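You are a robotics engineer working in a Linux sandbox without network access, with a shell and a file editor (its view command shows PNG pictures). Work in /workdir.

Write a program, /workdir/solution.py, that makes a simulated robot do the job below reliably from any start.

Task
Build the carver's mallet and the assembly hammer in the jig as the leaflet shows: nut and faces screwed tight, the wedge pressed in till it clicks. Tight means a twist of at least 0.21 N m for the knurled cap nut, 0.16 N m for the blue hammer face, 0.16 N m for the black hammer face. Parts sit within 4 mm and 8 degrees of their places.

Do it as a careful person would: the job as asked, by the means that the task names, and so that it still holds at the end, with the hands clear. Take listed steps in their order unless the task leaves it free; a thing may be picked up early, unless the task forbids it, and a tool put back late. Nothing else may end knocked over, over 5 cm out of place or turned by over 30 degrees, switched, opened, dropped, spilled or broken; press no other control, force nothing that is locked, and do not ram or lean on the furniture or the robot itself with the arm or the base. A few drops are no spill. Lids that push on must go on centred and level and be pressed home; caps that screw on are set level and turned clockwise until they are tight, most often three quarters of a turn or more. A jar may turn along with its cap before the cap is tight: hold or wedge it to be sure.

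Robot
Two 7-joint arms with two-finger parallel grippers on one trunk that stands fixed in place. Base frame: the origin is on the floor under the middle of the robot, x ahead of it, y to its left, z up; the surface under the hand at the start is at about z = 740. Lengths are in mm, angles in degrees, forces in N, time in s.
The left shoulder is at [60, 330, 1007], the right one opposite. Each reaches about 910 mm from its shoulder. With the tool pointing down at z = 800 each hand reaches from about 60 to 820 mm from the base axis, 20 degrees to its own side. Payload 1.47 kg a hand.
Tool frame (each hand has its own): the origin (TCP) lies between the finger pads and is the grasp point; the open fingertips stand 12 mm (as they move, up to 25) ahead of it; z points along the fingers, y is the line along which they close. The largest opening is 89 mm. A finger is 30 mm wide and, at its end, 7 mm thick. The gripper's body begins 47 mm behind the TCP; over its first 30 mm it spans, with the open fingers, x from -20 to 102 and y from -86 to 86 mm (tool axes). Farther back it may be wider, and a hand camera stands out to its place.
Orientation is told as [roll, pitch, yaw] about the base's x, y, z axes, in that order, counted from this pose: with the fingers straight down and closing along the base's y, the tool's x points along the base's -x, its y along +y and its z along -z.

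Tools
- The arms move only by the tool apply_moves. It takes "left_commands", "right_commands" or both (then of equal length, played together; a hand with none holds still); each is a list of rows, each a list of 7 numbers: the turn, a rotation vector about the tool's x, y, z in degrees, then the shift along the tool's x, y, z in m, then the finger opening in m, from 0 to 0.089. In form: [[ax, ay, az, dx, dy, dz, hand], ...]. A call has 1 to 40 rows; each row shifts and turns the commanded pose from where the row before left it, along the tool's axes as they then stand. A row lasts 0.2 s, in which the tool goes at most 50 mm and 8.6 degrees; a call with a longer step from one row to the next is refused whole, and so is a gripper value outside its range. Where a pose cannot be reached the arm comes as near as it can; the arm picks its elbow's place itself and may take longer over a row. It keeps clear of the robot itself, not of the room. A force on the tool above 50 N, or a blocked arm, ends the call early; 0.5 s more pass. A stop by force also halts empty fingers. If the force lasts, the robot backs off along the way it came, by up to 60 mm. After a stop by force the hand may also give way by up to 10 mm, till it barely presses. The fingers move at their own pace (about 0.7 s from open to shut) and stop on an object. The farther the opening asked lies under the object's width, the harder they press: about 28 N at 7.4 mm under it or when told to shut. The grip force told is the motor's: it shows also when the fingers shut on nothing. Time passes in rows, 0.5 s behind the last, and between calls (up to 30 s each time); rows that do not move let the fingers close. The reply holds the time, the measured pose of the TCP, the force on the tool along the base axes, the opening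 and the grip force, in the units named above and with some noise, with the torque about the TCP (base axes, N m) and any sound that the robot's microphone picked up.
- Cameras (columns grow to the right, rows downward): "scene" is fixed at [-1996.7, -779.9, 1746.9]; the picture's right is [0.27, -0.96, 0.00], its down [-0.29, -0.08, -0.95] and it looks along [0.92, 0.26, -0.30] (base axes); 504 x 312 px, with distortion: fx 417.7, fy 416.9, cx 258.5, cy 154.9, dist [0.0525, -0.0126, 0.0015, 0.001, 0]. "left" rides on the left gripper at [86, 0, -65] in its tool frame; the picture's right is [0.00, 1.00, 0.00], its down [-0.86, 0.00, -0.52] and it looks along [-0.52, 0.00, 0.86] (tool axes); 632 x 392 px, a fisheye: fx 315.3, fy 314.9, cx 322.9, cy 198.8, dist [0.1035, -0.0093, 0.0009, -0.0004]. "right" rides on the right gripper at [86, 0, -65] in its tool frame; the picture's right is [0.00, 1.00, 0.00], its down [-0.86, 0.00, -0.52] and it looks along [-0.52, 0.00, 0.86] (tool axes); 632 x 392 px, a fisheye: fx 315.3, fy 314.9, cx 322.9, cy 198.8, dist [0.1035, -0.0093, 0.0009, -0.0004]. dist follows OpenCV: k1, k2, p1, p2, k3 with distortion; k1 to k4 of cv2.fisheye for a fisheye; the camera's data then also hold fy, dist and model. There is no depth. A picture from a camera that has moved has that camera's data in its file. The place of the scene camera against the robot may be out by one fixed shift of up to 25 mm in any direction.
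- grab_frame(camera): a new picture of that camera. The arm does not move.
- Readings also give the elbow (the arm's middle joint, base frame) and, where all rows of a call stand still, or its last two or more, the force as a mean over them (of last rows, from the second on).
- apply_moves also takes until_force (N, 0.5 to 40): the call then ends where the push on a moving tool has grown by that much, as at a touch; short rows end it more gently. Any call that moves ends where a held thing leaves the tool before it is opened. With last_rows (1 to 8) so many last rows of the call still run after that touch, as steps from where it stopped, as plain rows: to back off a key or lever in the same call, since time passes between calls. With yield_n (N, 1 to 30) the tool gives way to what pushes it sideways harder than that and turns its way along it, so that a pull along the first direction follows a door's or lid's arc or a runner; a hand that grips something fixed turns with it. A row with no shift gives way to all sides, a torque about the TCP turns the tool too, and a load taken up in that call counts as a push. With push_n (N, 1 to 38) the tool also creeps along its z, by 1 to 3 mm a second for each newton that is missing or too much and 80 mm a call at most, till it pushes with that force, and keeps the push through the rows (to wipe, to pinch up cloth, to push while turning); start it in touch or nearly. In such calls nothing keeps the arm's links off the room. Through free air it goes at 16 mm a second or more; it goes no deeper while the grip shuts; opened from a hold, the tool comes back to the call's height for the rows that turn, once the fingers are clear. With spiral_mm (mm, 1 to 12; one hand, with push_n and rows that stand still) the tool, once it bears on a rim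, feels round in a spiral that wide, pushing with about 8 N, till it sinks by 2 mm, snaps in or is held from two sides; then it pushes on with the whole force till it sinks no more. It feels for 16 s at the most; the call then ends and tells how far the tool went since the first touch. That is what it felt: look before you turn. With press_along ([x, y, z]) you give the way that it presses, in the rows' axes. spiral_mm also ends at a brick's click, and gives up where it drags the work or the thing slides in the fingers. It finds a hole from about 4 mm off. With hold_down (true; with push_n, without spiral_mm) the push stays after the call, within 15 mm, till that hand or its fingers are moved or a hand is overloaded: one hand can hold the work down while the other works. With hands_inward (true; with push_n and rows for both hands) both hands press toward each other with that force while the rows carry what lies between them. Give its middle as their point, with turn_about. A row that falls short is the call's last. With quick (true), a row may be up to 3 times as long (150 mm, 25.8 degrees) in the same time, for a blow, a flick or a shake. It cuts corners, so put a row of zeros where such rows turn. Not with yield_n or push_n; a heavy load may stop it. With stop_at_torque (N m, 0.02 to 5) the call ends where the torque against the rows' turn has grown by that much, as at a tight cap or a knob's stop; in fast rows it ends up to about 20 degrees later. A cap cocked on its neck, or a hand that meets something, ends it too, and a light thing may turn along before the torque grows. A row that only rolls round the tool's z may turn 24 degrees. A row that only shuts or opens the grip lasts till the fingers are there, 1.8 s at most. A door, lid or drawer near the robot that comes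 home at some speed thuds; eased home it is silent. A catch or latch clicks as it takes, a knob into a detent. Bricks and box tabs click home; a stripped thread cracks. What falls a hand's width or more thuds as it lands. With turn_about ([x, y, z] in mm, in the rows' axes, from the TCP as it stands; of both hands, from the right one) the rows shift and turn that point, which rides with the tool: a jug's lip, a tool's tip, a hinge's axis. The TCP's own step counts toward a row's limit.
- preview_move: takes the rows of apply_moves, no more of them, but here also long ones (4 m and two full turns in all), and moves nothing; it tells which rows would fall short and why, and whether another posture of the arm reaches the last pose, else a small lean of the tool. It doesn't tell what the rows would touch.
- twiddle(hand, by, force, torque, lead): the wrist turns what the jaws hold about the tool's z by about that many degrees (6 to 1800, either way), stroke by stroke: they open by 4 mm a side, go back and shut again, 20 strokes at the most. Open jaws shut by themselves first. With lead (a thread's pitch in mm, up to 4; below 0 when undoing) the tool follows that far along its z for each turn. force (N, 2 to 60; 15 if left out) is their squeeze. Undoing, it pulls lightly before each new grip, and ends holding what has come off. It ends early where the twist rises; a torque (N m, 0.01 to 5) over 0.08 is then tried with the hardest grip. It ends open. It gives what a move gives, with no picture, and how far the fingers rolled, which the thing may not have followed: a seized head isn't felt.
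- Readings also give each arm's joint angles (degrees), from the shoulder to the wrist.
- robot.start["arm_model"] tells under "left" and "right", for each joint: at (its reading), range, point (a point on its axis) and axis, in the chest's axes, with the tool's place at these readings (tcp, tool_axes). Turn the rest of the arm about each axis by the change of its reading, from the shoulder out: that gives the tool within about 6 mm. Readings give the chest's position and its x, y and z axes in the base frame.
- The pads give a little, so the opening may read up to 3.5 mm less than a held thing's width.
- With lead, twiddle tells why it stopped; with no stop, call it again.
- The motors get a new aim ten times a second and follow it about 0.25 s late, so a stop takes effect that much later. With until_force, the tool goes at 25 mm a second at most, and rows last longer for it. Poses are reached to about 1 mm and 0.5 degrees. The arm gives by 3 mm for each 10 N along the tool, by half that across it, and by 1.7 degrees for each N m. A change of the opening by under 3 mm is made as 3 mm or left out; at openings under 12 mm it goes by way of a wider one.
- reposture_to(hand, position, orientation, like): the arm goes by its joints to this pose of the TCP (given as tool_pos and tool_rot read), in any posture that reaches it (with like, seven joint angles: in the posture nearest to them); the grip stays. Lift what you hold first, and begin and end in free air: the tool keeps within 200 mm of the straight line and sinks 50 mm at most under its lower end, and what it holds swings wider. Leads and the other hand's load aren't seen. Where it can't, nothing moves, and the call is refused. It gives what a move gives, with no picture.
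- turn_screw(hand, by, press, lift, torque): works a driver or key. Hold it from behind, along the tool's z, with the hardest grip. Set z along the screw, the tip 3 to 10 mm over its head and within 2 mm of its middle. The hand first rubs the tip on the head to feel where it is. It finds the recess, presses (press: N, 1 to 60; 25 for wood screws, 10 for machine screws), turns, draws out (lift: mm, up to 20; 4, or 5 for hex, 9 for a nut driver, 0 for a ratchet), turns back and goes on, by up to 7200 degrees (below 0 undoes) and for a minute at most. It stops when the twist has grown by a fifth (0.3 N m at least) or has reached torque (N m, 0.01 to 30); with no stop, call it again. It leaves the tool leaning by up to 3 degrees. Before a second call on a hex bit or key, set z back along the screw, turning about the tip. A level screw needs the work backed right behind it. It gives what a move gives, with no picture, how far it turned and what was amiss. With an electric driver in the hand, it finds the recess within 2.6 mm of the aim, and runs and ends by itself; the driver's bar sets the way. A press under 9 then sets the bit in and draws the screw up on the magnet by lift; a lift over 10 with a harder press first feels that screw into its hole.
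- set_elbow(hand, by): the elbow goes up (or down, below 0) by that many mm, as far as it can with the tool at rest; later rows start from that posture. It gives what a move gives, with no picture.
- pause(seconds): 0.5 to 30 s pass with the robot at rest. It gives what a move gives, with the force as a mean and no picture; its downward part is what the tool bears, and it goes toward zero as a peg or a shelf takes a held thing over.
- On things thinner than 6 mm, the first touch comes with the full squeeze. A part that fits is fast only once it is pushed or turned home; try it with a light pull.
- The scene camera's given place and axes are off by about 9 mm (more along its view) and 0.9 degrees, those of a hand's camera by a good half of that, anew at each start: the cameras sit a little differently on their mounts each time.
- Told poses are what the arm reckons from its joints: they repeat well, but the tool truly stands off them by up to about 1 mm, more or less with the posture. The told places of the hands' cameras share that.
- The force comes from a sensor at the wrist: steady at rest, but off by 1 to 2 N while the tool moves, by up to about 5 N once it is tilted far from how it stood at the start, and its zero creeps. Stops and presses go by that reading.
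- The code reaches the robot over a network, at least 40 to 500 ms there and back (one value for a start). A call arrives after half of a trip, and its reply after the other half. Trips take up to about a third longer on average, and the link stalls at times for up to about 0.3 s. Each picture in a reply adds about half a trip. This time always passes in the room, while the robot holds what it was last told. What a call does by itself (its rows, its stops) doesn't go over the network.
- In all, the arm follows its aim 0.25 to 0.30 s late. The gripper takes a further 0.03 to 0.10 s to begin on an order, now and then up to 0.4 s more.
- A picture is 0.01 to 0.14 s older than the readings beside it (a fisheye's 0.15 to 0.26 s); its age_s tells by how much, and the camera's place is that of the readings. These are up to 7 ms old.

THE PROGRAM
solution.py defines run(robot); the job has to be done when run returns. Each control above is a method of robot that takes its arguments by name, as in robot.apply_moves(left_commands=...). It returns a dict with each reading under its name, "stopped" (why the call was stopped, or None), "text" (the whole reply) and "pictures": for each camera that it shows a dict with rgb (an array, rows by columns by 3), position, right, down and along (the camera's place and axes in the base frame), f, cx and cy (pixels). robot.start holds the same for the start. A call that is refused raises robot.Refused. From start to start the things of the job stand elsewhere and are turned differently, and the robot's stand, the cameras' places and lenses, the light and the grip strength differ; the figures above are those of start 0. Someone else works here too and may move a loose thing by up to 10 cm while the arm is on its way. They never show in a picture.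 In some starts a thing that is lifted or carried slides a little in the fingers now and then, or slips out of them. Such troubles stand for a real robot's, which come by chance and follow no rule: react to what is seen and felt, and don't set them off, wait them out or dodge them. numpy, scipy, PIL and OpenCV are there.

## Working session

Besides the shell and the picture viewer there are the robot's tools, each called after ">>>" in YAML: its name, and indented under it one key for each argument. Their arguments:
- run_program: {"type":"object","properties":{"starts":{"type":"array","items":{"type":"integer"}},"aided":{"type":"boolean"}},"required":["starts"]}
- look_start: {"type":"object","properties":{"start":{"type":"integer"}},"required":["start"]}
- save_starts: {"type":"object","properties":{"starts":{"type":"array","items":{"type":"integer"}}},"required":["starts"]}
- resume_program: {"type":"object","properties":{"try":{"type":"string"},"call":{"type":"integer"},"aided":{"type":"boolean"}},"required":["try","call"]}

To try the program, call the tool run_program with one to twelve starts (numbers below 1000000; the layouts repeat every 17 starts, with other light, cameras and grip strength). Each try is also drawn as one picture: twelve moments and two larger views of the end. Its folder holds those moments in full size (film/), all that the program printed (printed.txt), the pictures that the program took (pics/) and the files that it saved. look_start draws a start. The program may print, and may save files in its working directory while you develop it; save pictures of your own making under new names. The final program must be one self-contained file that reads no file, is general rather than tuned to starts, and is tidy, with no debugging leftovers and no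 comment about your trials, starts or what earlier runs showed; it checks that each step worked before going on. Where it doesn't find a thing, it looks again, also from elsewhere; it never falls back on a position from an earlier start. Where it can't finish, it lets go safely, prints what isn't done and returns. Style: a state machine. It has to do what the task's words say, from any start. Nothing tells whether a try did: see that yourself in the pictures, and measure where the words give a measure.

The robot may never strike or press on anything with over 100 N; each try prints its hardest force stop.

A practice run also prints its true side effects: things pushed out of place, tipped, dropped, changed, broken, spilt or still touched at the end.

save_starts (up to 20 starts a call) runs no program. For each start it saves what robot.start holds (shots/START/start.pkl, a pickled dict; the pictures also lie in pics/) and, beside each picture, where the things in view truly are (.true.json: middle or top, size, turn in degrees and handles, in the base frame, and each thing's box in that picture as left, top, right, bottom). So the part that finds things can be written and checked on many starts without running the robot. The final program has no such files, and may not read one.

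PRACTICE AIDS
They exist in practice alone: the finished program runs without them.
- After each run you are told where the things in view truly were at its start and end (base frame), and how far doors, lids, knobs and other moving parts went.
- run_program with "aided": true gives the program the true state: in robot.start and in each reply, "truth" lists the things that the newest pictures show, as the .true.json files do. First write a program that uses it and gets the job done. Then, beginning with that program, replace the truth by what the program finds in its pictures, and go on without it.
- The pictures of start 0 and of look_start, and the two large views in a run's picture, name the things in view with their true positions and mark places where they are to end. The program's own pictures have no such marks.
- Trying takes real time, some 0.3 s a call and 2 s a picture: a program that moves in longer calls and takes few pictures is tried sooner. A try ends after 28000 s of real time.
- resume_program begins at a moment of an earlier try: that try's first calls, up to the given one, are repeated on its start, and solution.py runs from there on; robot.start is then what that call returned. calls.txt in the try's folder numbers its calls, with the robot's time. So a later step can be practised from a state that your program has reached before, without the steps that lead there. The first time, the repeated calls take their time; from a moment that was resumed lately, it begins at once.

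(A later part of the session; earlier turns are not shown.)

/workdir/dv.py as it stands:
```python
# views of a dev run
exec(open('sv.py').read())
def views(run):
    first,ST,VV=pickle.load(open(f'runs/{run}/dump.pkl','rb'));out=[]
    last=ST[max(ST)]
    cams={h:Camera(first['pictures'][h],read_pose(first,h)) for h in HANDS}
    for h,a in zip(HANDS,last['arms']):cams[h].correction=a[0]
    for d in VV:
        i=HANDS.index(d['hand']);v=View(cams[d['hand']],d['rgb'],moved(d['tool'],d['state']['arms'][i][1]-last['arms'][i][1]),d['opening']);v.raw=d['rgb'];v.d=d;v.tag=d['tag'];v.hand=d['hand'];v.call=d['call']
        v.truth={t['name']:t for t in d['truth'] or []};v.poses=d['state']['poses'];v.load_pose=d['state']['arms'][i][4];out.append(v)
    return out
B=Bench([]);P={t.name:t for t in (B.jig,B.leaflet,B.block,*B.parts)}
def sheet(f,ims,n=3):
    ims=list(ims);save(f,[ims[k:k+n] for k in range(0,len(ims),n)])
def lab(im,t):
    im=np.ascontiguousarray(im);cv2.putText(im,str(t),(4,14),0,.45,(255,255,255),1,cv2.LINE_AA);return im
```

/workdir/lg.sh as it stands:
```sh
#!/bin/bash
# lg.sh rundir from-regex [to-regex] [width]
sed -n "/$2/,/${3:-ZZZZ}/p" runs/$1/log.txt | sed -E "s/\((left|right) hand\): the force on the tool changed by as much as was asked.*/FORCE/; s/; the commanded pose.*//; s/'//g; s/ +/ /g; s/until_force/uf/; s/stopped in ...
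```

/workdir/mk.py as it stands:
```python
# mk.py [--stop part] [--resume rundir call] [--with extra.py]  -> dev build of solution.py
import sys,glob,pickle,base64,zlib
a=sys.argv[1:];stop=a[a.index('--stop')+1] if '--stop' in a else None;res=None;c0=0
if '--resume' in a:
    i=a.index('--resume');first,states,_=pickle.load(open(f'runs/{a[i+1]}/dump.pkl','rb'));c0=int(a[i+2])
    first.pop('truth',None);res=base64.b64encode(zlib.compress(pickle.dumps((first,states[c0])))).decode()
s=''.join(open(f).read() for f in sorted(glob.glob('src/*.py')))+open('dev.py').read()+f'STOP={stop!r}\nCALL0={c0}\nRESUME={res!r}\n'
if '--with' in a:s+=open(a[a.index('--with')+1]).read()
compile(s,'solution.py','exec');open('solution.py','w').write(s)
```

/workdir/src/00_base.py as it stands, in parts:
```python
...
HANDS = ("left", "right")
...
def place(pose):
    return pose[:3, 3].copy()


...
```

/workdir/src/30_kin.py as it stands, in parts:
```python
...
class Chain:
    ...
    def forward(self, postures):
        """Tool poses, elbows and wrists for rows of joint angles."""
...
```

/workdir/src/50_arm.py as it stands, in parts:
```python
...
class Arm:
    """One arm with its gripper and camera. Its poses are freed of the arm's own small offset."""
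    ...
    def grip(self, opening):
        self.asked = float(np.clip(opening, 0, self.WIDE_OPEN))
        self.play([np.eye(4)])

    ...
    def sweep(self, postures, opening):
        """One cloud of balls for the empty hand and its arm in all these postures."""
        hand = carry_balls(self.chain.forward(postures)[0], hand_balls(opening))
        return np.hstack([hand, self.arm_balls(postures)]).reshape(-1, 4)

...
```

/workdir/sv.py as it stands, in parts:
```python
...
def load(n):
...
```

```bash
cd /workdir && cat sv.py | head -20; cat > t1.py <<'E'
exec(open('dv.py').read())
for r in ('017_start4','017_start7','017_start12'):
    V=views(r)
    for v in V[-3:]:
        print(r,v.tag,{k:t.get('turn') for k,t in v.truth.items() if 'mallet handle' in k or 'nut' in k or 'cone' in k or 'disc' in k})
print(V[-1].truth['round mallet handle'])
first,ST,VV=pickle.load(open('runs/017_start3/dump.pkl','rb'))
class L: reply=first
for p in first['pictures'].values(): p['rgb']=None
a,b=[Arm(L,h) for h in HANDS]
for q in ([6,6,9,88,-32,88,-42],[23,14,3,80,-39,88,-54],[35,23,2,71,-47,88,-64],[58,40,3,54,-62,89,-86]):
    A=a.sweep(np.array([50,31,-30,72,-6,66,58.]),32);Bb=b.sweep(np.array(q,float),36)
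    d=cdist(A[:,:3],Bb[:,:3])-A[:,3:]-Bb[:,3];i,j=np.unravel_index(d.argmin(),d.shape)
    print(q,d.min(),i,j,A[i],Bb[j],place(b.chain.forward(np.array(q,float))[0][0]))
E
python3 t1.py; for s in 7 12; do grep stop_at runs/017_start$s/log.txt | sed -E 's/.*F (.*) q.*/\1/' | tail -9; done
```

```text
exec(open('ds.py').read())
import time
def load(n):
    st,shots=pickle.load(open(glob.glob(f'runs/*_start{n}/shots.pkl')[0],'rb'))
    cams={h:Camera(st['pictures'][h],read_pose(st,h)) for h in HANDS}
    shots=[(h,st['pictures'][h]['rgb'],read_pose(st,h),88.8,st['truth']) for h in HANDS]+shots
    V=[];T={}
    for h,rgb,tool,o,t in shots:
        v=View(cams[h],rgb,tool,o);v.raw=rgb;v.hand=h;V.append(v)
        for x in t:T[x['name']]=x
    return cams,V,T
TN={'mallet handle':'round mallet handle','hammer handle':'oval hammer handle','cap nut':'knurled cap nut','collar':'oval steel collar','hammer head':'banded hammer head','wedge':'red wedge','black face':'black hammer face','blue face':'blue hammer face'}
tn=lambda k:TN.get(k,k.replace(' ring',' head ring'))
017_start4 ('approach', 'cap nut') {'round mallet handle': None, 'brass cone': None, 'brass disc': None, 'knurled cap nut': None}
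017_start4 ('bring', 'cap nut') {'round mallet handle': None, 'brass cone': None, 'brass disc': None, 'knurled cap nut': None}
017_start4 ('steady', 'cap nut') {'round mallet handle': None, 'brass cone': None, 'brass disc': None, 'knurled cap nut': None}
017_start7 ('approach', 'cap nut') {'round mallet handle': None, 'brass cone': None, 'brass disc': None, 'knurled cap nut': None}
017_start7 ('bring', 'cap nut') {'round mallet handle': None, 'brass cone': None, 'brass disc': None, 'knurled cap nut': None}
017_start7 ('steady', 'cap nut') {'round mallet handle': None, 'brass cone': None, 'brass disc': None, 'knurled cap nut': None}
017_start12 ('approach', 'cap nut') {'round mallet handle': None, 'brass disc': None, 'knurled cap nut': None}
017_start12 ('bring', 'cap nut') {'round mallet handle': None, 'brass disc': None, 'knurled cap nut': None}
017_start12 ('steady', 'cap nut') {'round mallet handle': None, 'brass cone': None, 'brass disc': None, 'knurled cap nut': None}
{'name': 'round mallet handle', 'centre': [670.0, -30.0, 869.0], 'size': [32.0, 32.0, 235.0], 'yaw': -69.0, 'tilt': 0, 'foot_top_z': [752.0, 987.0]}
[6, 6, 9, 88, -32, 88, -42] 130.87553560471397 31 31 [ 582.06   17.31 1278.8    50.  ] [ 548.21 -199.38 1350.94   50.  ] [ 576.4  -327.95 1132.54]
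[23, 14, 3, 80, -39, 88, -54] 25.365618791509533 31 31 [ 582.06   17.31 1278.8    50.  ] [ 548.67  -89.46 1335.39   50.  ] [ 613.26 -233.58 1135.19]
[35, 23, 2, 71, -47, 88, -64] -57.47465746943597 31 37 [ 582.06   17.31 1278.8    50.  ] [ 543.2     0.92 1284.24   50.  ] [ 634.05 -124.86 1135.4 ]
[58, 40, 3, 54, -62, 89, -86] -112.14235266208385 44 41 [ 338.72  139.06 1243.03   66.  ] [ 327.28  122.84 1243.71   66.  ] [ 572.34  123.16 1123.65]
[0.1, -0.3, 2.9] M [0.03, 0.08, 0.05] o 31.5 25.3
[0.1, 1.0, 3.1] M [0.15, 0.07, 0.13] o 31.5 28.0
[-0.1, 0.0, 0.5] M [0.09, 0.02, -0.11] o 32.0 27.6
[-0.9, 1.0, 0.1] M [0.04, -0.03, 0.26] o 31.5 27.7
[-2.0, 1.6, 0.3] M [0.11, 0.02, 0.22] o 31.5 26.2
[-1.7, 1.7, 0.3] M [0.02, 0.04, 0.21] o 31.5 27.0
[-2.2, 2.1, 0.2] M [0.02, 0.02, 0.24] o 32.0 25.3
[-2.1, 1.6, 0.2] M [0.12, 0.1, 0.3] o 32.0 27.3
[-2.7, 1.3, 0.4] M [0.1, 0.04, 0.17] o 32.0 28.0
[-3.5, -5.3, 4.7] M [0.15, -0.19, 0.37] o 30.8 22.7
[-3.1, -5.0, 1.0] M [0.11, -0.17, 0.15] o 28.3 15.8
[-1.4, -1.8, 0.1] M [0.22, -0.07, -0.01] o 31.8 26.2
[-3.2, -1.4, 2.1] M [0.17, -0.09, 0.34] o 31.5 26.3
[-2.5, -3.6, 0.9] M [0.1, -0.21, 0.19] o 30.8 21.9
[-2.6, -0.5, 2.3] M [0.16, -0.13, 0.31] o 31.5 26.6
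[-1.9, -0.8, 0.2] M [0.15, -0.14, -0.05] o 31.8 27.9
[-1.4, -1.4, -0.2] M [0.13, -0.11, -0.02] o 31.8 27.4
[-0.7, 0.9, 2.7] M [0.15, -0.19, 0.24] o 31.5 25.9
```

```bash
cd /workdir && cat > t1.py <<'E'
exec(open('dv.py').read())
for r in ('017_start4','017_start7','017_start12'):
    V=views(r)
    for v in V[-1:]:
        print(r,v.tag,{k:t.get('yaw') for k,t in v.truth.items() if 'mallet handle' in k or 'nut' in k or 'cone' in k or 'disc' in k or 'ring' in k})
E
python3 t1.py; ./lg.sh 017_start12 '== steady cap' ZZZ 170 | grep -v "apply l 1 " | cut -c1-150 | head -70
```

```text
017_start4 ('steady', 'cap nut') {'round mallet handle': 157.0, 'brass cone': 96.0, 'brown head ring': -44.0, 'cream head ring': -142.0, 'red head ring': 53.0, 'yellow head ring': 45.0, 'black head ring': 49.0, 'orange head ring': 42.0, 'brass disc': -46.0, 'knurled cap nut': -160.0}
017_start7 ('steady', 'cap nut') {'round mallet handle': 126.0, 'brass cone': -15.0, 'brown head ring': 153.0, 'cream head ring': 160.0, 'red head ring': -155.0, 'yellow head ring': 158.0, 'black head ring': -29.0, 'orange head ring': -15.0, 'brass disc': 31.0, 'knurled cap nut': -10.0}
017_start12 ('steady', 'cap nut') {'round mallet handle': -69.0, 'brass cone': 37.0, 'brown head ring': -152.0, 'cream head ring': 18.0, 'red head ring': -94.0, 'yellow head ring': 168.0, 'black head ring': -51.0, 'orange head ring': 136.0, 'brass disc': -20.0, 'knurled cap nut': -8.0}
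== steady cap nut left tilt 25 after call 241 cpu 18
242 398.0 repos r [686.6, -90.4, 858.3] F [1.5, 0.8, 0.0] M [-0.15, 0.1, 0.2] o 36.0 0.0 q [ 3 59 1 60 57 85 60]
243 399.1 apply r 1 [686.5, -90.6, 858.7] F [1.6, 0.8, 0.3] M [-0.17, 0.11, 0.22] o 52.1 0.1 
244 pic right view 46
 # lean [-0.5 0.62 0.56] [-0.33 -0.13 0. ] 0.375
245 402.4 apply r 11 {uf: 6} [673.9, -44.8, 831.0] F [1.8, 0.6, 0.2] M [-0.14, 0.13, 0.25] o 52.1 0.0 q [ 6 59 3 64 59 78 58]
246 403.9 apply r 1 [674.0, -45.0, 831.1] F [1.5, 0.7, 0.4] M [-0.16, 0.12, 0.23] o 30.1 27.7 
== insert cap nut left tilt 25 after call 246 cpu 18
248 406.8 apply l 6 {uf: 8, yield_n: 2} [672.8, -29.4, 1016.9] F [-0.7, -1.1, 0.6] M [0.07, 0.0, 0.06] o 31.5 25.7 q [ 54 47 -34 51 2 74 62] STOP 6 FO
 # left to go [ 0.32 -0.61 9.08]
== screw cap nut left tilt 25 after call 248 cpu 18
249 411.3 apply l 19 {stop_at_torque: 0.336} [671.2, -31.6, 1016.4] F [-2.2, -1.2, 2.4] M [0.2, -0.17, 0.11] o 31.5 25.6 q [ 21 41 5 57 20 71 -65]
250 413.0 apply l 4 {uf: 4} [671.0, -31.9, 1016.5] F [-2.2, -1.0, -2.0] M [0.12, -0.22, 0.1] o 31.5 25.2 q [ 21 41 5 57 20 70 -65] STOP 4 FORCE
252 418.5 apply l 18 [673.5, -29.9, 1011.0] F [-0.1, -0.8, 0.9] M [0.09, 0.03, 0.06] o 41.3 0.1 q [ 52 48 -30 50 -1 74 63]
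254 425.4 apply l 19 {stop_at_torque: 0.336} [670.4, -32.7, 1010.2] F [-1.7, -1.2, 2.2] M [0.13, -0.21, 0.13] o 31.8 28.3 q [ 20 40 7 59 19 69 -66]
256 430.9 apply l 18 [672.3, -30.2, 1008.8] F [0.0, -0.5, 0.1] M [0.07, 0.01, 0.05] o 41.3 0.0 q [ 53 47 -31 52 0 73 63]
258 437.1 apply l 19 {stop_at_torque: 0.336} [671.5, -32.1, 1008.8] F [-3.2, -1.5, 0.0] M [0.08, -0.06, 0.14] o 31.8 26.9 q [ 20 41 8 58 18 70 -64]
260 442.7 apply l 18 [673.1, -29.5, 1010.2] F [0.1, -0.3, 0.1] M [0.05, 0.02, 0.05] o 42.0 0.1 q [ 52 47 -30 52 -1 73 63]
262 450.0 apply l 19 {stop_at_torque: 0.336} [671.4, -32.7, 1010.4] F [-2.5, -0.8, 3.2] M [0.11, -0.14, 0.15] o 31.5 25.9 q [ 20 41 7 58 18 70 -65]
264 455.5 apply l 18 [673.2, -29.8, 1010.7] F [0.0, -0.6, 0.4] M [0.08, 0.03, 0.04] o 41.3 0.0 q [ 52 47 -31 52 0 73 63]
266 461.2 apply l 19 {stop_at_torque: 0.336} [670.5, -32.4, 1010.5] F [-1.8, -1.1, 3.1] M [0.14, -0.16, 0.14] o 31.8 26.6 q [ 20 40 8 59 18 69 -64]
268 466.8 apply l 18 [672.5, -29.8, 1010.4] F [0.0, -0.8, 0.4] M [0.1, 0.02, 0.04] o 41.3 0.1 q [ 52 46 -30 52 -1 73 63]
270 472.5 apply l 19 {stop_at_torque: 0.336} [671.6, -32.9, 1009.7] F [-2.5, -0.9, 1.1] M [0.14, -0.18, 0.13] o 31.8 25.5 q [ 20 41 7 57 18 70 -65]
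272 478.0 apply l 18 [673.4, -29.7, 1009.2] F [-0.1, -0.7, 0.4] M [0.1, 0.02, 0.05] o 41.3 0.0 q [ 52 47 -31 52 0 73 62]
274 484.5 apply l 19 {stop_at_torque: 0.336} [671.5, -32.5, 1008.9] F [-2.8, -1.2, -0.1] M [0.16, -0.18, 0.12] o 31.5 27.5 q [ 20 41 8 58 18 69 -64]
276 490.8 apply l 18 [673.0, -28.7, 1010.1] F [0.0, -0.7, 0.6] M [0.11, 0.04, 0.05] o 40.9 0.0 q [ 52 46 -30 53 -1 73 63]
278 496.5 apply l 19 {stop_at_torque: 0.336} [671.7, -32.8, 1009.5] F [-2.8, -0.9, 0.0] M [0.17, -0.17, 0.11] o 31.8 25.5 q [ 20 41 7 58 19 70 -65]
280 502.0 apply l 18 [672.4, -29.5, 1010.7] F [0.1, -0.8, 0.7] M [0.11, 0.06, 0.06] o 41.3 0.0 q [ 52 46 -29 53 -2 73 63]
282 507.7 apply l 19 {stop_at_torque: 0.336} [671.3, -32.1, 1009.7] F [-2.5, -1.2, 2.6] M [0.19, -0.14, 0.1] o 31.8 27.3 q [ 20 41 8 58 18 70 -64]
284 513.2 apply l 18 [673.5, -29.5, 1009.8] F [0.0, -0.7, 0.1] M [0.1, 0.02, 0.05] o 40.9 0.1 q [ 52 47 -30 52 -1 73 63]
286 520.0 apply l 19 {stop_at_torque: 0.336} [671.4, -32.4, 1009.8] F [-2.7, -0.4, 2.5] M [0.16, -0.15, 0.11] o 31.5 24.9 q [ 19 41 9 58 17 69 -64]
288 525.5 apply l 18 [673.4, -29.6, 1011.0] F [0.0, -0.7, 0.5] M [0.1, 0.04, 0.04] o 41.3 0.0 q [ 52 46 -29 53 -1 72 64]
290 533.2 apply l 19 {stop_at_torque: 0.336} [670.7, -32.4, 1009.9] F [-1.5, -0.8, 2.6] M [0.16, -0.14, 0.12] o 31.8 25.8 q [ 20 41 7 58 18 70 -65]
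292 538.7 apply l 18 [672.6, -29.7, 1010.1] F [0.0, -0.7, 0.6] M [0.09, 0.04, 0.05] o 41.3 0.0 q [ 51 47 -28 52 -2 73 64]
294 546.3 apply l 19 {stop_at_torque: 0.336} [671.5, -32.6, 1009.4] F [-3.6, -0.8, 0.3] M [0.15, -0.04, 0.13] o 31.8 26.8 q [ 19 41 9 58 17 70 -64]
296 552.1 apply l 18 [672.3, -30.7, 1009.7] F [0.0, -0.7, 0.4] M [0.1, 0.04, 0.05] o 40.9 0.0 q [ 52 46 -30 54 -1 72 63]
298 557.7 apply l 19 {stop_at_torque: 0.336} [671.9, -32.3, 1009.1] F [-3.5, -0.8, 0.6] M [0.13, 0.07, 0.09] o 31.5 26.4 q [ 19 42 9 57 16 70 -64]
300 563.2 apply l 18 [673.0, -30.3, 1010.6] F [-0.1, -0.8, 0.3] M [0.11, 0.0, 0.05] o 41.3 0.0 q [ 51 47 -29 52 -2 74 64]
302 570.7 apply l 19 {stop_at_torque: 0.336} [671.2, -31.9, 1010.2] F [-1.6, -0.7, 3.4] M [0.22, -0.14, 0.13] o 31.8 27.2 q [ 20 41 8 58 18 69 -65]
304 576.3 apply l 18 [672.7, -30.6, 1010.8] F [0.1, -0.8, 0.6] M [0.11, 0.05, 0.05] o 41.3 0.0 q [ 51 47 -27 51 -2 74 64]
306 582.4 apply l 19 {stop_at_torque: 0.336} [671.1, -32.3, 1010.6] F [-2.3, 0.0, 3.7] M [0.23, -0.08, 0.14] o 31.8 25.9 q [ 19 41 9 59 17 69 -64]
308 588.1 apply l 18 [672.8, -30.5, 1010.4] F [-0.3, -0.7, 0.5] M [0.1, 0.0, 0.04] o 41.3 0.0 q [ 52 47 -29 52 -1 73 63]
310 593.8 apply l 19 {stop_at_torque: 0.336} [671.2, -32.7, 1010.7] F [-2.4, -0.2, 3.2] M [0.21, -0.15, 0.14] o 31.5 27.7 q [ 19 41 10 58 16 69 -64]
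312 599.7 apply l 18 [672.7, -30.2, 1009.8] F [0.0, -0.6, 0.6] M [0.08, 0.04, 0.04] o 41.3 0.1 q [ 51 47 -28 51 -2 74 63]
314 605.4 apply l 19 {stop_at_torque: 0.336} [671.2, -32.1, 1009.7] F [-2.6, -0.7, 2.4] M [0.2, -0.21, 0.1] o 31.8 25.2 q [ 18 41 10 58 16 69 -64]
316 610.9 apply l 18 [672.4, -30.2, 1011.1] F [-0.3, -0.8, 0.9] M [0.09, -0.01, 0.05] o 41.3 0.1 q [ 51 46 -28 52 -2 73 64]
318 616.5 apply l 19 {stop_at_torque: 0.336} [671.1, -32.1, 1009.8] F [-2.7, -0.6, 2.4] M [0.18, -0.15, 0.11] o 31.8 28.0 q [ 20 41 8 58 17 70 -64]
320 622.0 apply l 18 [672.9, -29.9, 1010.2] F [-0.1, -0.8, 0.5] M [0.11, 0.01, 0.06] o 42.0 0.1 q [ 51 46 -27 54 -3 72 64]
322 627.7 apply l 19 {stop_at_torque: 0.336} [671.9, -32.8, 1009.4] F [-2.9, -1.1, 0.9] M [0.16, -0.18, 0.33] o 31.5 24.9 q [ 19 41 9 58 16 69 -63]
324 633.2 apply l 18 [672.1, -30.6, 1010.6] F [0.0, -0.8, 0.2] M [0.12, 0.02, 0.05] o 41.3 0.1 q [ 51 47 -28 52 -2 74 64]
326 641.9 apply l 19 {stop_at_torque: 0.336} [669.7, -37.2, 1011.3] F [-1.7, -7.0, 2.0] M [0.03, -0.21, 0.12] o 26.2 13.8 q [ 18 41 11 58 16 69 -64]
328 648.9 apply l 18 [675.4, -21.6, 1007.1] F [0.0, -0.9, 0.4] M [0.14, 0.02, 0.05] o 41.3 0.2 q [ 50 46 -25 53 -5 73 64]
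330 656.1 apply l 19 {stop_at_torque: 0.336} [671.3, -38.9, 1017.9] F [-0.2, -2.4, 0.2] M [0.17, -0.24, 0.1] o 21.7 0.1 q [ 21 35 8 67 16 60 -52] STOP
332 658.2 pause l [670.1, -37.1, 1017.4] F [0.0, -8.7, 10.6] M [0.0, -0.19, 0.15] o 21.7 0.9 
333 659.5 pause l [670.1, -37.1, 1017.4] F [0.1, -8.8, 10.4] M [-0.01, -0.19, 0.15] o 21.7 1.1 
334 660.7 pause l [670.1, -37.1, 1017.4] F [0.1, -8.7, 10.4] M [-0.01, -0.19, 0.16] o 22.0 0.2 
336 664.6 pause l [669.7, -38.4, 1017.0] F [-1.5, -1.3, -0.2] M [0.18, -0.21, 0.11] o 41.6 0.1 
337 665.8 pause l [669.7, -38.4, 1017.0] F [-1.5, -1.4, -0.2] M [0.2, -0.2, 0.11] o 41.6 0.1 
338 667.0 pause l [669.7, -38.4, 1017.1] F [-1.4, -1.3, -0.1] M [0.19, -0.19, 0.1] o 41.6 0.0 
 # twist 0.066 turned 2402.524 aim 0.336
339 671.2 apply l 17 [673.3, -23.7, 1003.4] F [-2.1, -2.3, 6.5] M [-0.03, 0.01, -0.01] o 42.0 1.0 q [ 51 43 -26 58 -5 69 65]
341 677.0 apply l 19 {stop_at_torque: 0.376} [671.0, -34.3, 1005.5] F [-3.5, -5.3, 4.7] M [0.15, -0.19, 0.37] o 30.8 22.7 q [ 18 41 11 59 16 68 -63]
343 683.3 apply l 18 [674.9, -24.3, 1008.0] F [0.1, -1.1, 0.4] M [0.15, 0.03, 0.06] o 42.0 0.0 q [ 49 46 -24 53 -5 73 64]
345 689.0 apply l 19 {stop_at_torque: 0.376} [670.3, -36.1, 1010.3] F [-3.1, -5.0, 1.0] M [0.11, -0.17, 0.15] o 28.3 15.8 q [ 16 41 14 58 14 68 -63]
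347 695.1 apply l 18 [674.4, -26.7, 1009.1] F [0.0, -1.0, 0.2] M [0.14, 0.02, 0.06] o 41.6 0.0 q [ 48 46 -22 52 -7 74 66]
349 700.3 apply l 19 {stop_at_torque: 0.376} [672.8, -30.7, 1009.1] F [-1.4, -1.8, 0.1] M [0.22, -0.07, -0.01] o 31.8 26.2 q [38 30 -8 78 -3 48 17] ST
351 702.5 pause l [673.0, -30.3, 1009.1] F [-1.7, -1.8, -0.1] M [0.25, -0.21, 0.43] o 31.8 26.2 
352 703.7 pause l [673.0, -30.3, 1009.1] F [-1.9, -1.8, 0.0] M [0.29, -0.23, 0.33] o 31.8 26.8 
353 704.9 pause l [672.9, -30.3, 1009.1] F [-2.0, -1.7, 0.1] M [0.21, -0.19, 0.4] o 31.8 26.0 
355 707.2 pause l [673.0, -30.3, 1009.1] F [-1.3, -1.6, -0.2] M [0.24, -0.18, 0.14] o 41.3 0.1 
```

View /workdir/runs/017_start12/film.png

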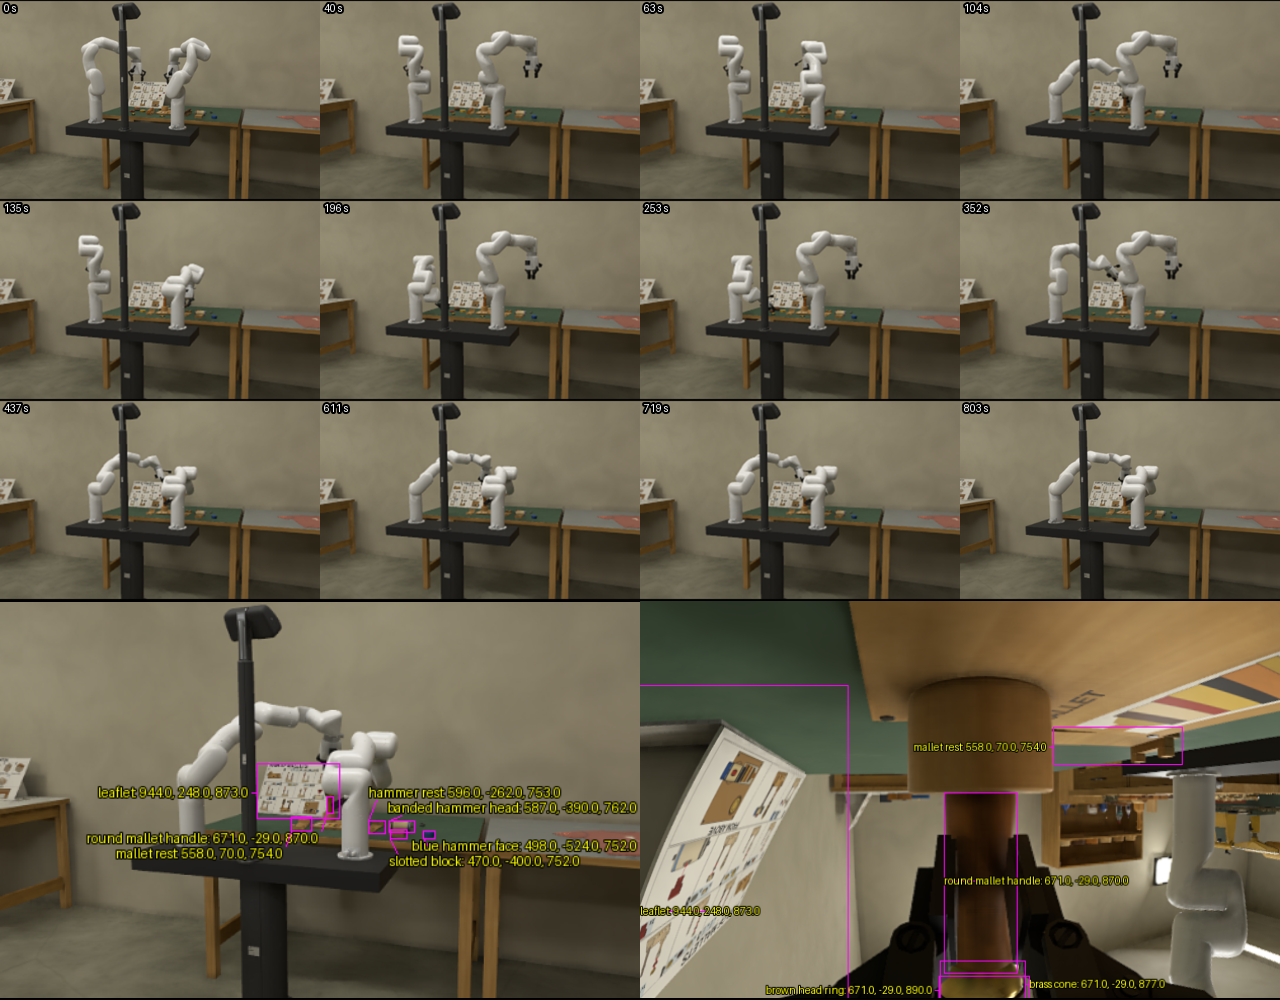

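```bash
cd /workdir
cat > x1.py <<'E'
def run(robot):
    f=open('log.txt','w')
    def show(tag,r):
        T={t['name']:t for t in r['truth']}
        n,h=T.get('knurled cap nut',{}),T.get('round mallet handle',{})
        print(tag,r['time'],'yaw',r['left_tool_rot'][2],'Mz',r['left_moment'][2],'Fz',r['left_contact_force'][2],'RM',r['right_moment'][2],'nut',n.get('yaw'),n.get('centre'),'handle',h.get('yaw'),'o',r['left_opening'],r['left_grasp_force'],r['stopped'],file=f,flush=True)
    show('start',robot.start)
    for k in range(32):
        r=robot.apply_moves(left_commands=[[0,0,3,0,0,0,0.0216]]*2);show(k,r)
    r=robot.apply_moves(left_commands=[[0,0,0,0,0,0,0.0416]]);show('open',r)
    r=robot.apply_moves(left_commands=[[0,0,-20,0,0,0,0.0416]]*9);show('back',r)
    r=robot.apply_moves(left_commands=[[0,0,0,0,0,0,0.0]],right_commands=[[0,0,0,0,0,0,0.0]]);show('shut',r)
    for k in range(14):
        r=robot.apply_moves(left_commands=[[0,0,3,0,0,0,0.0]]*2);show(k,r)
    r=robot.apply_moves(left_commands=[[0,0,0,0,0,0,0.0416]]);show('open',r)
    for tq in (0.2,0.25,0.3,0.5):
        r=robot.twiddle(hand='left',by=90,force=60,torque=tq,lead=1.25);show('tw',r)
        print([l for l in r['text'].split('\n') if not l.startswith(('time','left_','right_','chest'))],file=f)
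E
python3 mk.py --with x1.py
```

```text
(no output)
```

>>> resume_program:
  try: "017_start4"
  call: 314
  aided: true

```text
start 4: the program ran to its end; ended at 699 s after 54 calls; force stops 0; side effects: mallet grip is still touched; picture: runs/018_start4/film.png
truly, at the start (base frame, mm): round mallet handle middle [522.0, 180.0, 770.0], turned -91.0 degrees; brass cone middle [463.0, 363.0, 747.0], turned -113.0 degrees; brown head ring middle [362.0, 159.0, 746.0], turned 15.0 degrees; cream head ring middle [559.0, 506.0, 749.0], turned -112.0 degrees; red head ring middle [688.0, 197.0, 745.0], turned 68.0 degrees; yellow head ring middle [574.0, 289.0, 749.0], turned 59.0 degrees; black head ring middle [736.0, -8.0, 745.0], turned -11.0 degrees; orange head ring middle [347.0, 281.0, 748.0], turned -4.0 degrees; brass disc middle [372.0, 11.0, 744.0], turned -16.0 degrees; oval hammer handle middle [552.0, -185.0, 767.0], turned -81.0 degrees; oval steel collar middle [388.0, -87.0, 746.0], turned -135.0 degrees; banded hammer head middle [521.0, -367.0, 762.0], turned 12.0 degrees; knurled cap nut middle [421.0, 75.0, 750.0], turned 94.0 degrees; red wedge middle [717.0, -116.0, 747.0], turned 115.0 degrees; blue hammer face middle [425.0, -398.0, 752.0], turned -132.0 degrees; black hammer face middle [743.0, -281.0, 752.0], turned -128.0 degrees
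truly, at the end (base frame, mm): round mallet handle middle [620.0, 72.0, 870.0], turned 137.0 degrees; brass cone middle [621.0, 72.0, 877.0], turned 77.0 degrees; brown head ring middle [621.0, 72.0, 890.0], turned -64.0 degrees; cream head ring middle [620.0, 72.0, 905.0], turned -162.0 degrees; red head ring middle [621.0, 73.0, 919.0], turned 34.0 degrees; yellow head ring middle [621.0, 73.0, 933.0], turned 26.0 degrees; black head ring middle [621.0, 73.0, 947.0], turned 30.0 degrees; orange head ring middle [554.0, 240.0, 748.0], turned -96.0 degrees; brass disc middle [621.0, 73.0, 956.0], turned -67.0 degrees; oval hammer handle middle [525.0, -70.0, 870.0], turned -89.0 degrees; oval steel collar middle [388.0, -87.0, 746.0], turned -135.0 degrees; banded hammer head middle [521.0, -367.0, 762.0], turned 12.0 degrees; knurled cap nut middle [621.0, 73.0, 986.0], turned -180.0 degrees; red wedge middle [717.0, -116.0, 747.0], turned 115.0 degrees; blue hammer face middle [425.0, -398.0, 752.0], turned -132.0 degrees; black hammer face middle [743.0, -281.0, 752.0], turned -128.0 degrees
```

```bash
cd /workdir && cut -c1-400 runs/018_start4/log.txt
```

```text
start 594.7 yaw -105.0 Mz 0.01 Fz 0.0 RM -0.08 nut -143.0 [621.0, 71.0, 986.0] handle 156.0 o 31.6 27.3 None
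0 595.7 yaw -110.8 Mz 0.22 Fz 0.1 RM -0.24 nut -149.0 [621.0, 71.0, 986.0] handle 156.0 o 31.6 27.0 None
1 596.7 yaw -116.7 Mz 0.24 Fz 0.2 RM -0.27 nut -152.0 [621.0, 71.0, 986.0] handle 156.0 o 31.6 27.0 None
2 597.8 yaw -122.6 Mz 0.27 Fz 0.2 RM -0.28 nut -156.0 [621.0, 70.0, 986.0] handle 155.0 o 32.1 27.5 None
3 598.8 yaw -128.9 Mz 0.28 Fz -0.1 RM -0.3 nut -162.0 [621.0, 71.0, 986.0] handle 154.0 o 32.1 27.3 None
4 599.8 yaw -134.6 Mz 0.22 Fz 0.0 RM -0.28 nut -163.0 [621.0, 71.0, 986.0] handle 154.0 o 32.1 26.8 None
5 600.8 yaw -140.6 Mz 0.21 Fz 0.1 RM -0.25 nut -163.0 [621.0, 71.0, 986.0] handle 154.0 o 31.6 27.7 None
6 601.8 yaw -146.8 Mz 0.22 Fz 0.4 RM -0.27 nut -163.0 [621.0, 70.0, 986.0] handle 154.0 o 32.1 27.7 None
7 602.8 yaw -152.8 Mz 0.17 Fz 0.1 RM -0.23 nut -163.0 [621.0, 70.0, 986.0] handle 154.0 o 31.6 27.2 None
8 603.8 yaw -158.7 Mz 0.27 Fz -0.1 RM -0.3 nut -163.0 [621.0, 70.0, 986.0] handle 154.0 o 31.6 27.1 None
9 604.8 yaw -164.6 Mz 0.2 Fz 0.2 RM -0.25 nut -164.0 [621.0, 70.0, 986.0] handle 153.0 o 32.1 26.8 None
10 605.9 yaw -170.8 Mz 0.19 Fz 0.5 RM -0.27 nut -164.0 [621.0, 70.0, 986.0] handle 153.0 o 31.6 27.0 None
11 606.9 yaw -176.6 Mz 0.3 Fz 0.1 RM -0.33 nut -164.0 [621.0, 70.0, 986.0] handle 153.0 o 32.1 27.0 None
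12 607.9 yaw 177.2 Mz 0.17 Fz 0.0 RM -0.24 nut -164.0 [621.0, 70.0, 986.0] handle 153.0 o 32.1 27.7 None
13 608.9 yaw 171.3 Mz 0.25 Fz 0.1 RM -0.29 nut -164.0 [621.0, 70.0, 986.0] handle 153.0 o 31.6 27.7 None
14 609.9 yaw 165.3 Mz 0.19 Fz -0.1 RM -0.27 nut -164.0 [620.0, 71.0, 986.0] handle 153.0 o 32.1 27.6 None
15 610.9 yaw 159.0 Mz 0.2 Fz 0.0 RM -0.25 nut -164.0 [620.0, 70.0, 986.0] handle 153.0 o 31.6 27.5 None
16 611.9 yaw 153.2 Mz 0.29 Fz -0.1 RM -0.3 nut -164.0 [620.0, 71.0, 986.0] handle 153.0 o 32.1 28.0 None
17 612.9 yaw 147.1 Mz 0.16 Fz 0.1 RM -0.22 nut -164.0 [620.0, 71.0, 986.0] handle 153.0 o 32.1 27.1 None
18 614.0 yaw 141.4 Mz 0.25 Fz 0.1 RM -0.28 nut -164.0 [620.0, 71.0, 986.0] handle 153.0 o 31.6 27.2 None
19 615.0 yaw 135.1 Mz 0.23 Fz 0.0 RM -0.3 nut -164.0 [620.0, 71.0, 986.0] handle 153.0 o 32.1 27.7 None
20 616.0 yaw 129.1 Mz 0.2 Fz 0.1 RM -0.25 nut -164.0 [620.0, 71.0, 986.0] handle 153.0 o 31.6 28.1 None
21 617.0 yaw 123.3 Mz 0.27 Fz 0.2 RM -0.31 nut -164.0 [620.0, 71.0, 986.0] handle 153.0 o 32.1 28.1 None
22 618.0 yaw 117.2 Mz 0.14 Fz 0.1 RM -0.21 nut -164.0 [620.0, 71.0, 986.0] handle 153.0 o 32.1 26.6 None
23 619.0 yaw 111.0 Mz 0.26 Fz -0.1 RM -0.29 nut -164.0 [620.0, 71.0, 986.0] handle 153.0 o 31.6 27.0 None
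24 620.0 yaw 105.3 Mz 0.22 Fz 0.1 RM -0.26 nut -165.0 [620.0, 71.0, 986.0] handle 152.0 o 32.1 26.9 None
25 621.0 yaw 99.1 Mz 0.18 Fz 0.1 RM -0.24 nut -165.0 [620.0, 71.0, 986.0] handle 152.0 o 31.6 27.1 None
26 622.1 yaw 93.1 Mz 0.29 Fz 0.2 RM -0.33 nut -165.0 [621.0, 72.0, 986.0] handle 152.0 o 32.1 27.4 None
27 623.1 yaw 87.0 Mz 0.16 Fz 0.0 RM -0.23 nut -165.0 [621.0, 72.0, 986.0] handle 152.0 o 32.1 28.1 None
28 624.1 yaw 81.3 Mz 0.25 Fz 0.1 RM -0.3 nut -165.0 [621.0, 72.0, 986.0] handle 152.0 o 31.6 27.8 None
29 625.1 yaw 75.1 Mz 0.19 Fz 0.1 RM -0.27 nut -165.0 [621.0, 72.0, 986.0] handle 152.0 o 32.1 27.4 None
30 626.1 yaw 69.0 Mz 0.18 Fz 0.0 RM -0.24 nut -165.0 [621.0, 72.0, 986.0] handle 152.0 o 31.6 27.5 None
31 627.1 yaw 63.3 Mz 0.28 Fz 0.0 RM -0.34 nut -166.0 [621.0, 72.0, 986.0] handle 152.0 o 32.1 27.0 None
open 628.1 yaw 62.8 Mz 0.0 Fz -0.1 RM -0.07 nut -165.0 [620.0, 72.0, 986.0] handle 152.0 o 41.2 0.0 None
back 630.7 yaw -117.2 Mz 0.0 Fz 0.1 RM -0.07 nut -165.0 [620.0, 72.0, 986.0] handle 152.0 o 41.2 0.1 None
shut 631.7 yaw -117.2 Mz 0.0 Fz 0.3 RM -0.09 nut -165.0 [621.0, 71.0, 986.0] handle 152.0 o 32.1 28.2 None
0 632.8 yaw -122.6 Mz 0.19 Fz 0.2 RM -0.26 nut -165.0 [621.0, 71.0, 986.0] handle 152.0 o 32.1 28.2 None
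1 633.8 yaw -128.5 Mz 0.22 Fz 0.1 RM -0.29 nut -165.0 [621.0, 71.0, 986.0] handle 152.0 o 31.6 27.5 None
2 634.8 yaw -134.7 Mz 0.24 Fz 0.3 RM -0.31 nut -166.0 [622.0, 71.0, 986.0] handle 152.0 o 32.1 27.9 None
3 635.8 yaw -140.7 Mz 0.18 Fz 0.2 RM -0.24 nut -165.0 [622.0, 71.0, 986.0] handle 152.0 o 31.6 28.0 None
4 636.9 yaw -146.5 Mz 0.24 Fz 0.1 RM -0.3 nut -166.0 [622.0, 71.0, 986.0] handle 151.0 o 32.1 28.0 None
5 637.9 yaw -153.0 Mz 0.13 Fz 0.2 RM -0.22 nut -165.0 [622.0, 71.0, 986.0] handle 152.0 o 32.1 27.8 None
6 638.9 yaw -158.9 Mz 0.22 Fz 0.6 RM -0.25 nut -166.0 [622.0, 70.0, 986.0] handle 151.0 o 31.6 28.3 None
7 640.0 yaw -164.8 Mz 0.27 Fz 0.2 RM -0.27 nut -168.0 [622.0, 70.0, 986.0] handle 149.0 o 32.1 28.2 None
8 641.0 yaw -170.8 Mz 0.18 Fz 0.2 RM -0.25 nut -169.0 [622.0, 70.0, 986.0] handle 148.0 o 32.1 27.8 None
9 642.0 yaw -176.7 Mz 0.21 Fz 0.1 RM -0.27 nut -169.0 [622.0, 70.0, 986.0] handle 148.0 o 31.6 28.8 None
10 643.0 yaw 177.5 Mz 0.29 Fz 0.1 RM -0.29 nut -170.0 [622.0, 70.0, 986.0] handle 147.0 o 32.1 28.3 None
11 644.1 yaw 171.2 Mz 0.26 Fz 0.2 RM -0.24 nut -176.0 [622.0, 70.0, 986.0] handle 141.0 o 32.1 27.4 None
12 645.1 yaw 165.0 Mz 0.16 Fz 0.1 RM -0.21 nut -177.0 [622.0, 70.0, 986.0] handle 140.0 o 32.1 27.5 None
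13 646.1 yaw 159.1 Mz 0.19 Fz 0.1 RM -0.2 nut -177.0 [621.0, 70.0, 986.0] handle 140.0 o 31.6 27.7 None
open 647.1 yaw 158.6 Mz 0.01 Fz -0.1 RM -0.06 nut -177.0 [621.0, 71.0, 986.0] handle 140.0 o 41.2 0.0 None
tw 660.6 yaw 156.7 Mz 0.0 Fz 0.1 RM -0.08 nut -177.0 [620.0, 72.0, 986.0] handle 140.0 o 48.4 0.0 the twist at the wrist rose to the torque asked for
['fingers rolled: 1.0', 'strokes: 2', 'stopped: the twist at the wrist rose to the torque asked for']
tw 674.8 yaw 143.1 Mz 0.01 Fz 0.2 RM -0.09 nut -177.0 [620.0, 72.0, 986.0] handle 140.0 o 48.0 0.1 the twist at the wrist rose to the torque asked for
['fingers rolled: 12.0', 'strokes: 2', 'stopped: the twist at the wrist rose to the torque asked for']
tw 689.4 yaw 125.6 Mz -0.01 Fz 0.2 RM -0.07 nut -178.0 [620.0, 72.0, 986.0] handle 139.0 o 48.0 0.2 the twist at the wrist rose to the torque asked for
['fingers rolled: 12.0', 'strokes: 2', 'stopped: the twist at the wrist rose to the torque asked for']
tw 698.9 yaw 36.1 Mz 0.0 Fz 0.2 RM -0.05 nut -180.0 [621.0, 73.0, 986.0] handle 137.0 o 48.0 0.1 None
['fingers rolled: 90.0', 'strokes: 2']
```

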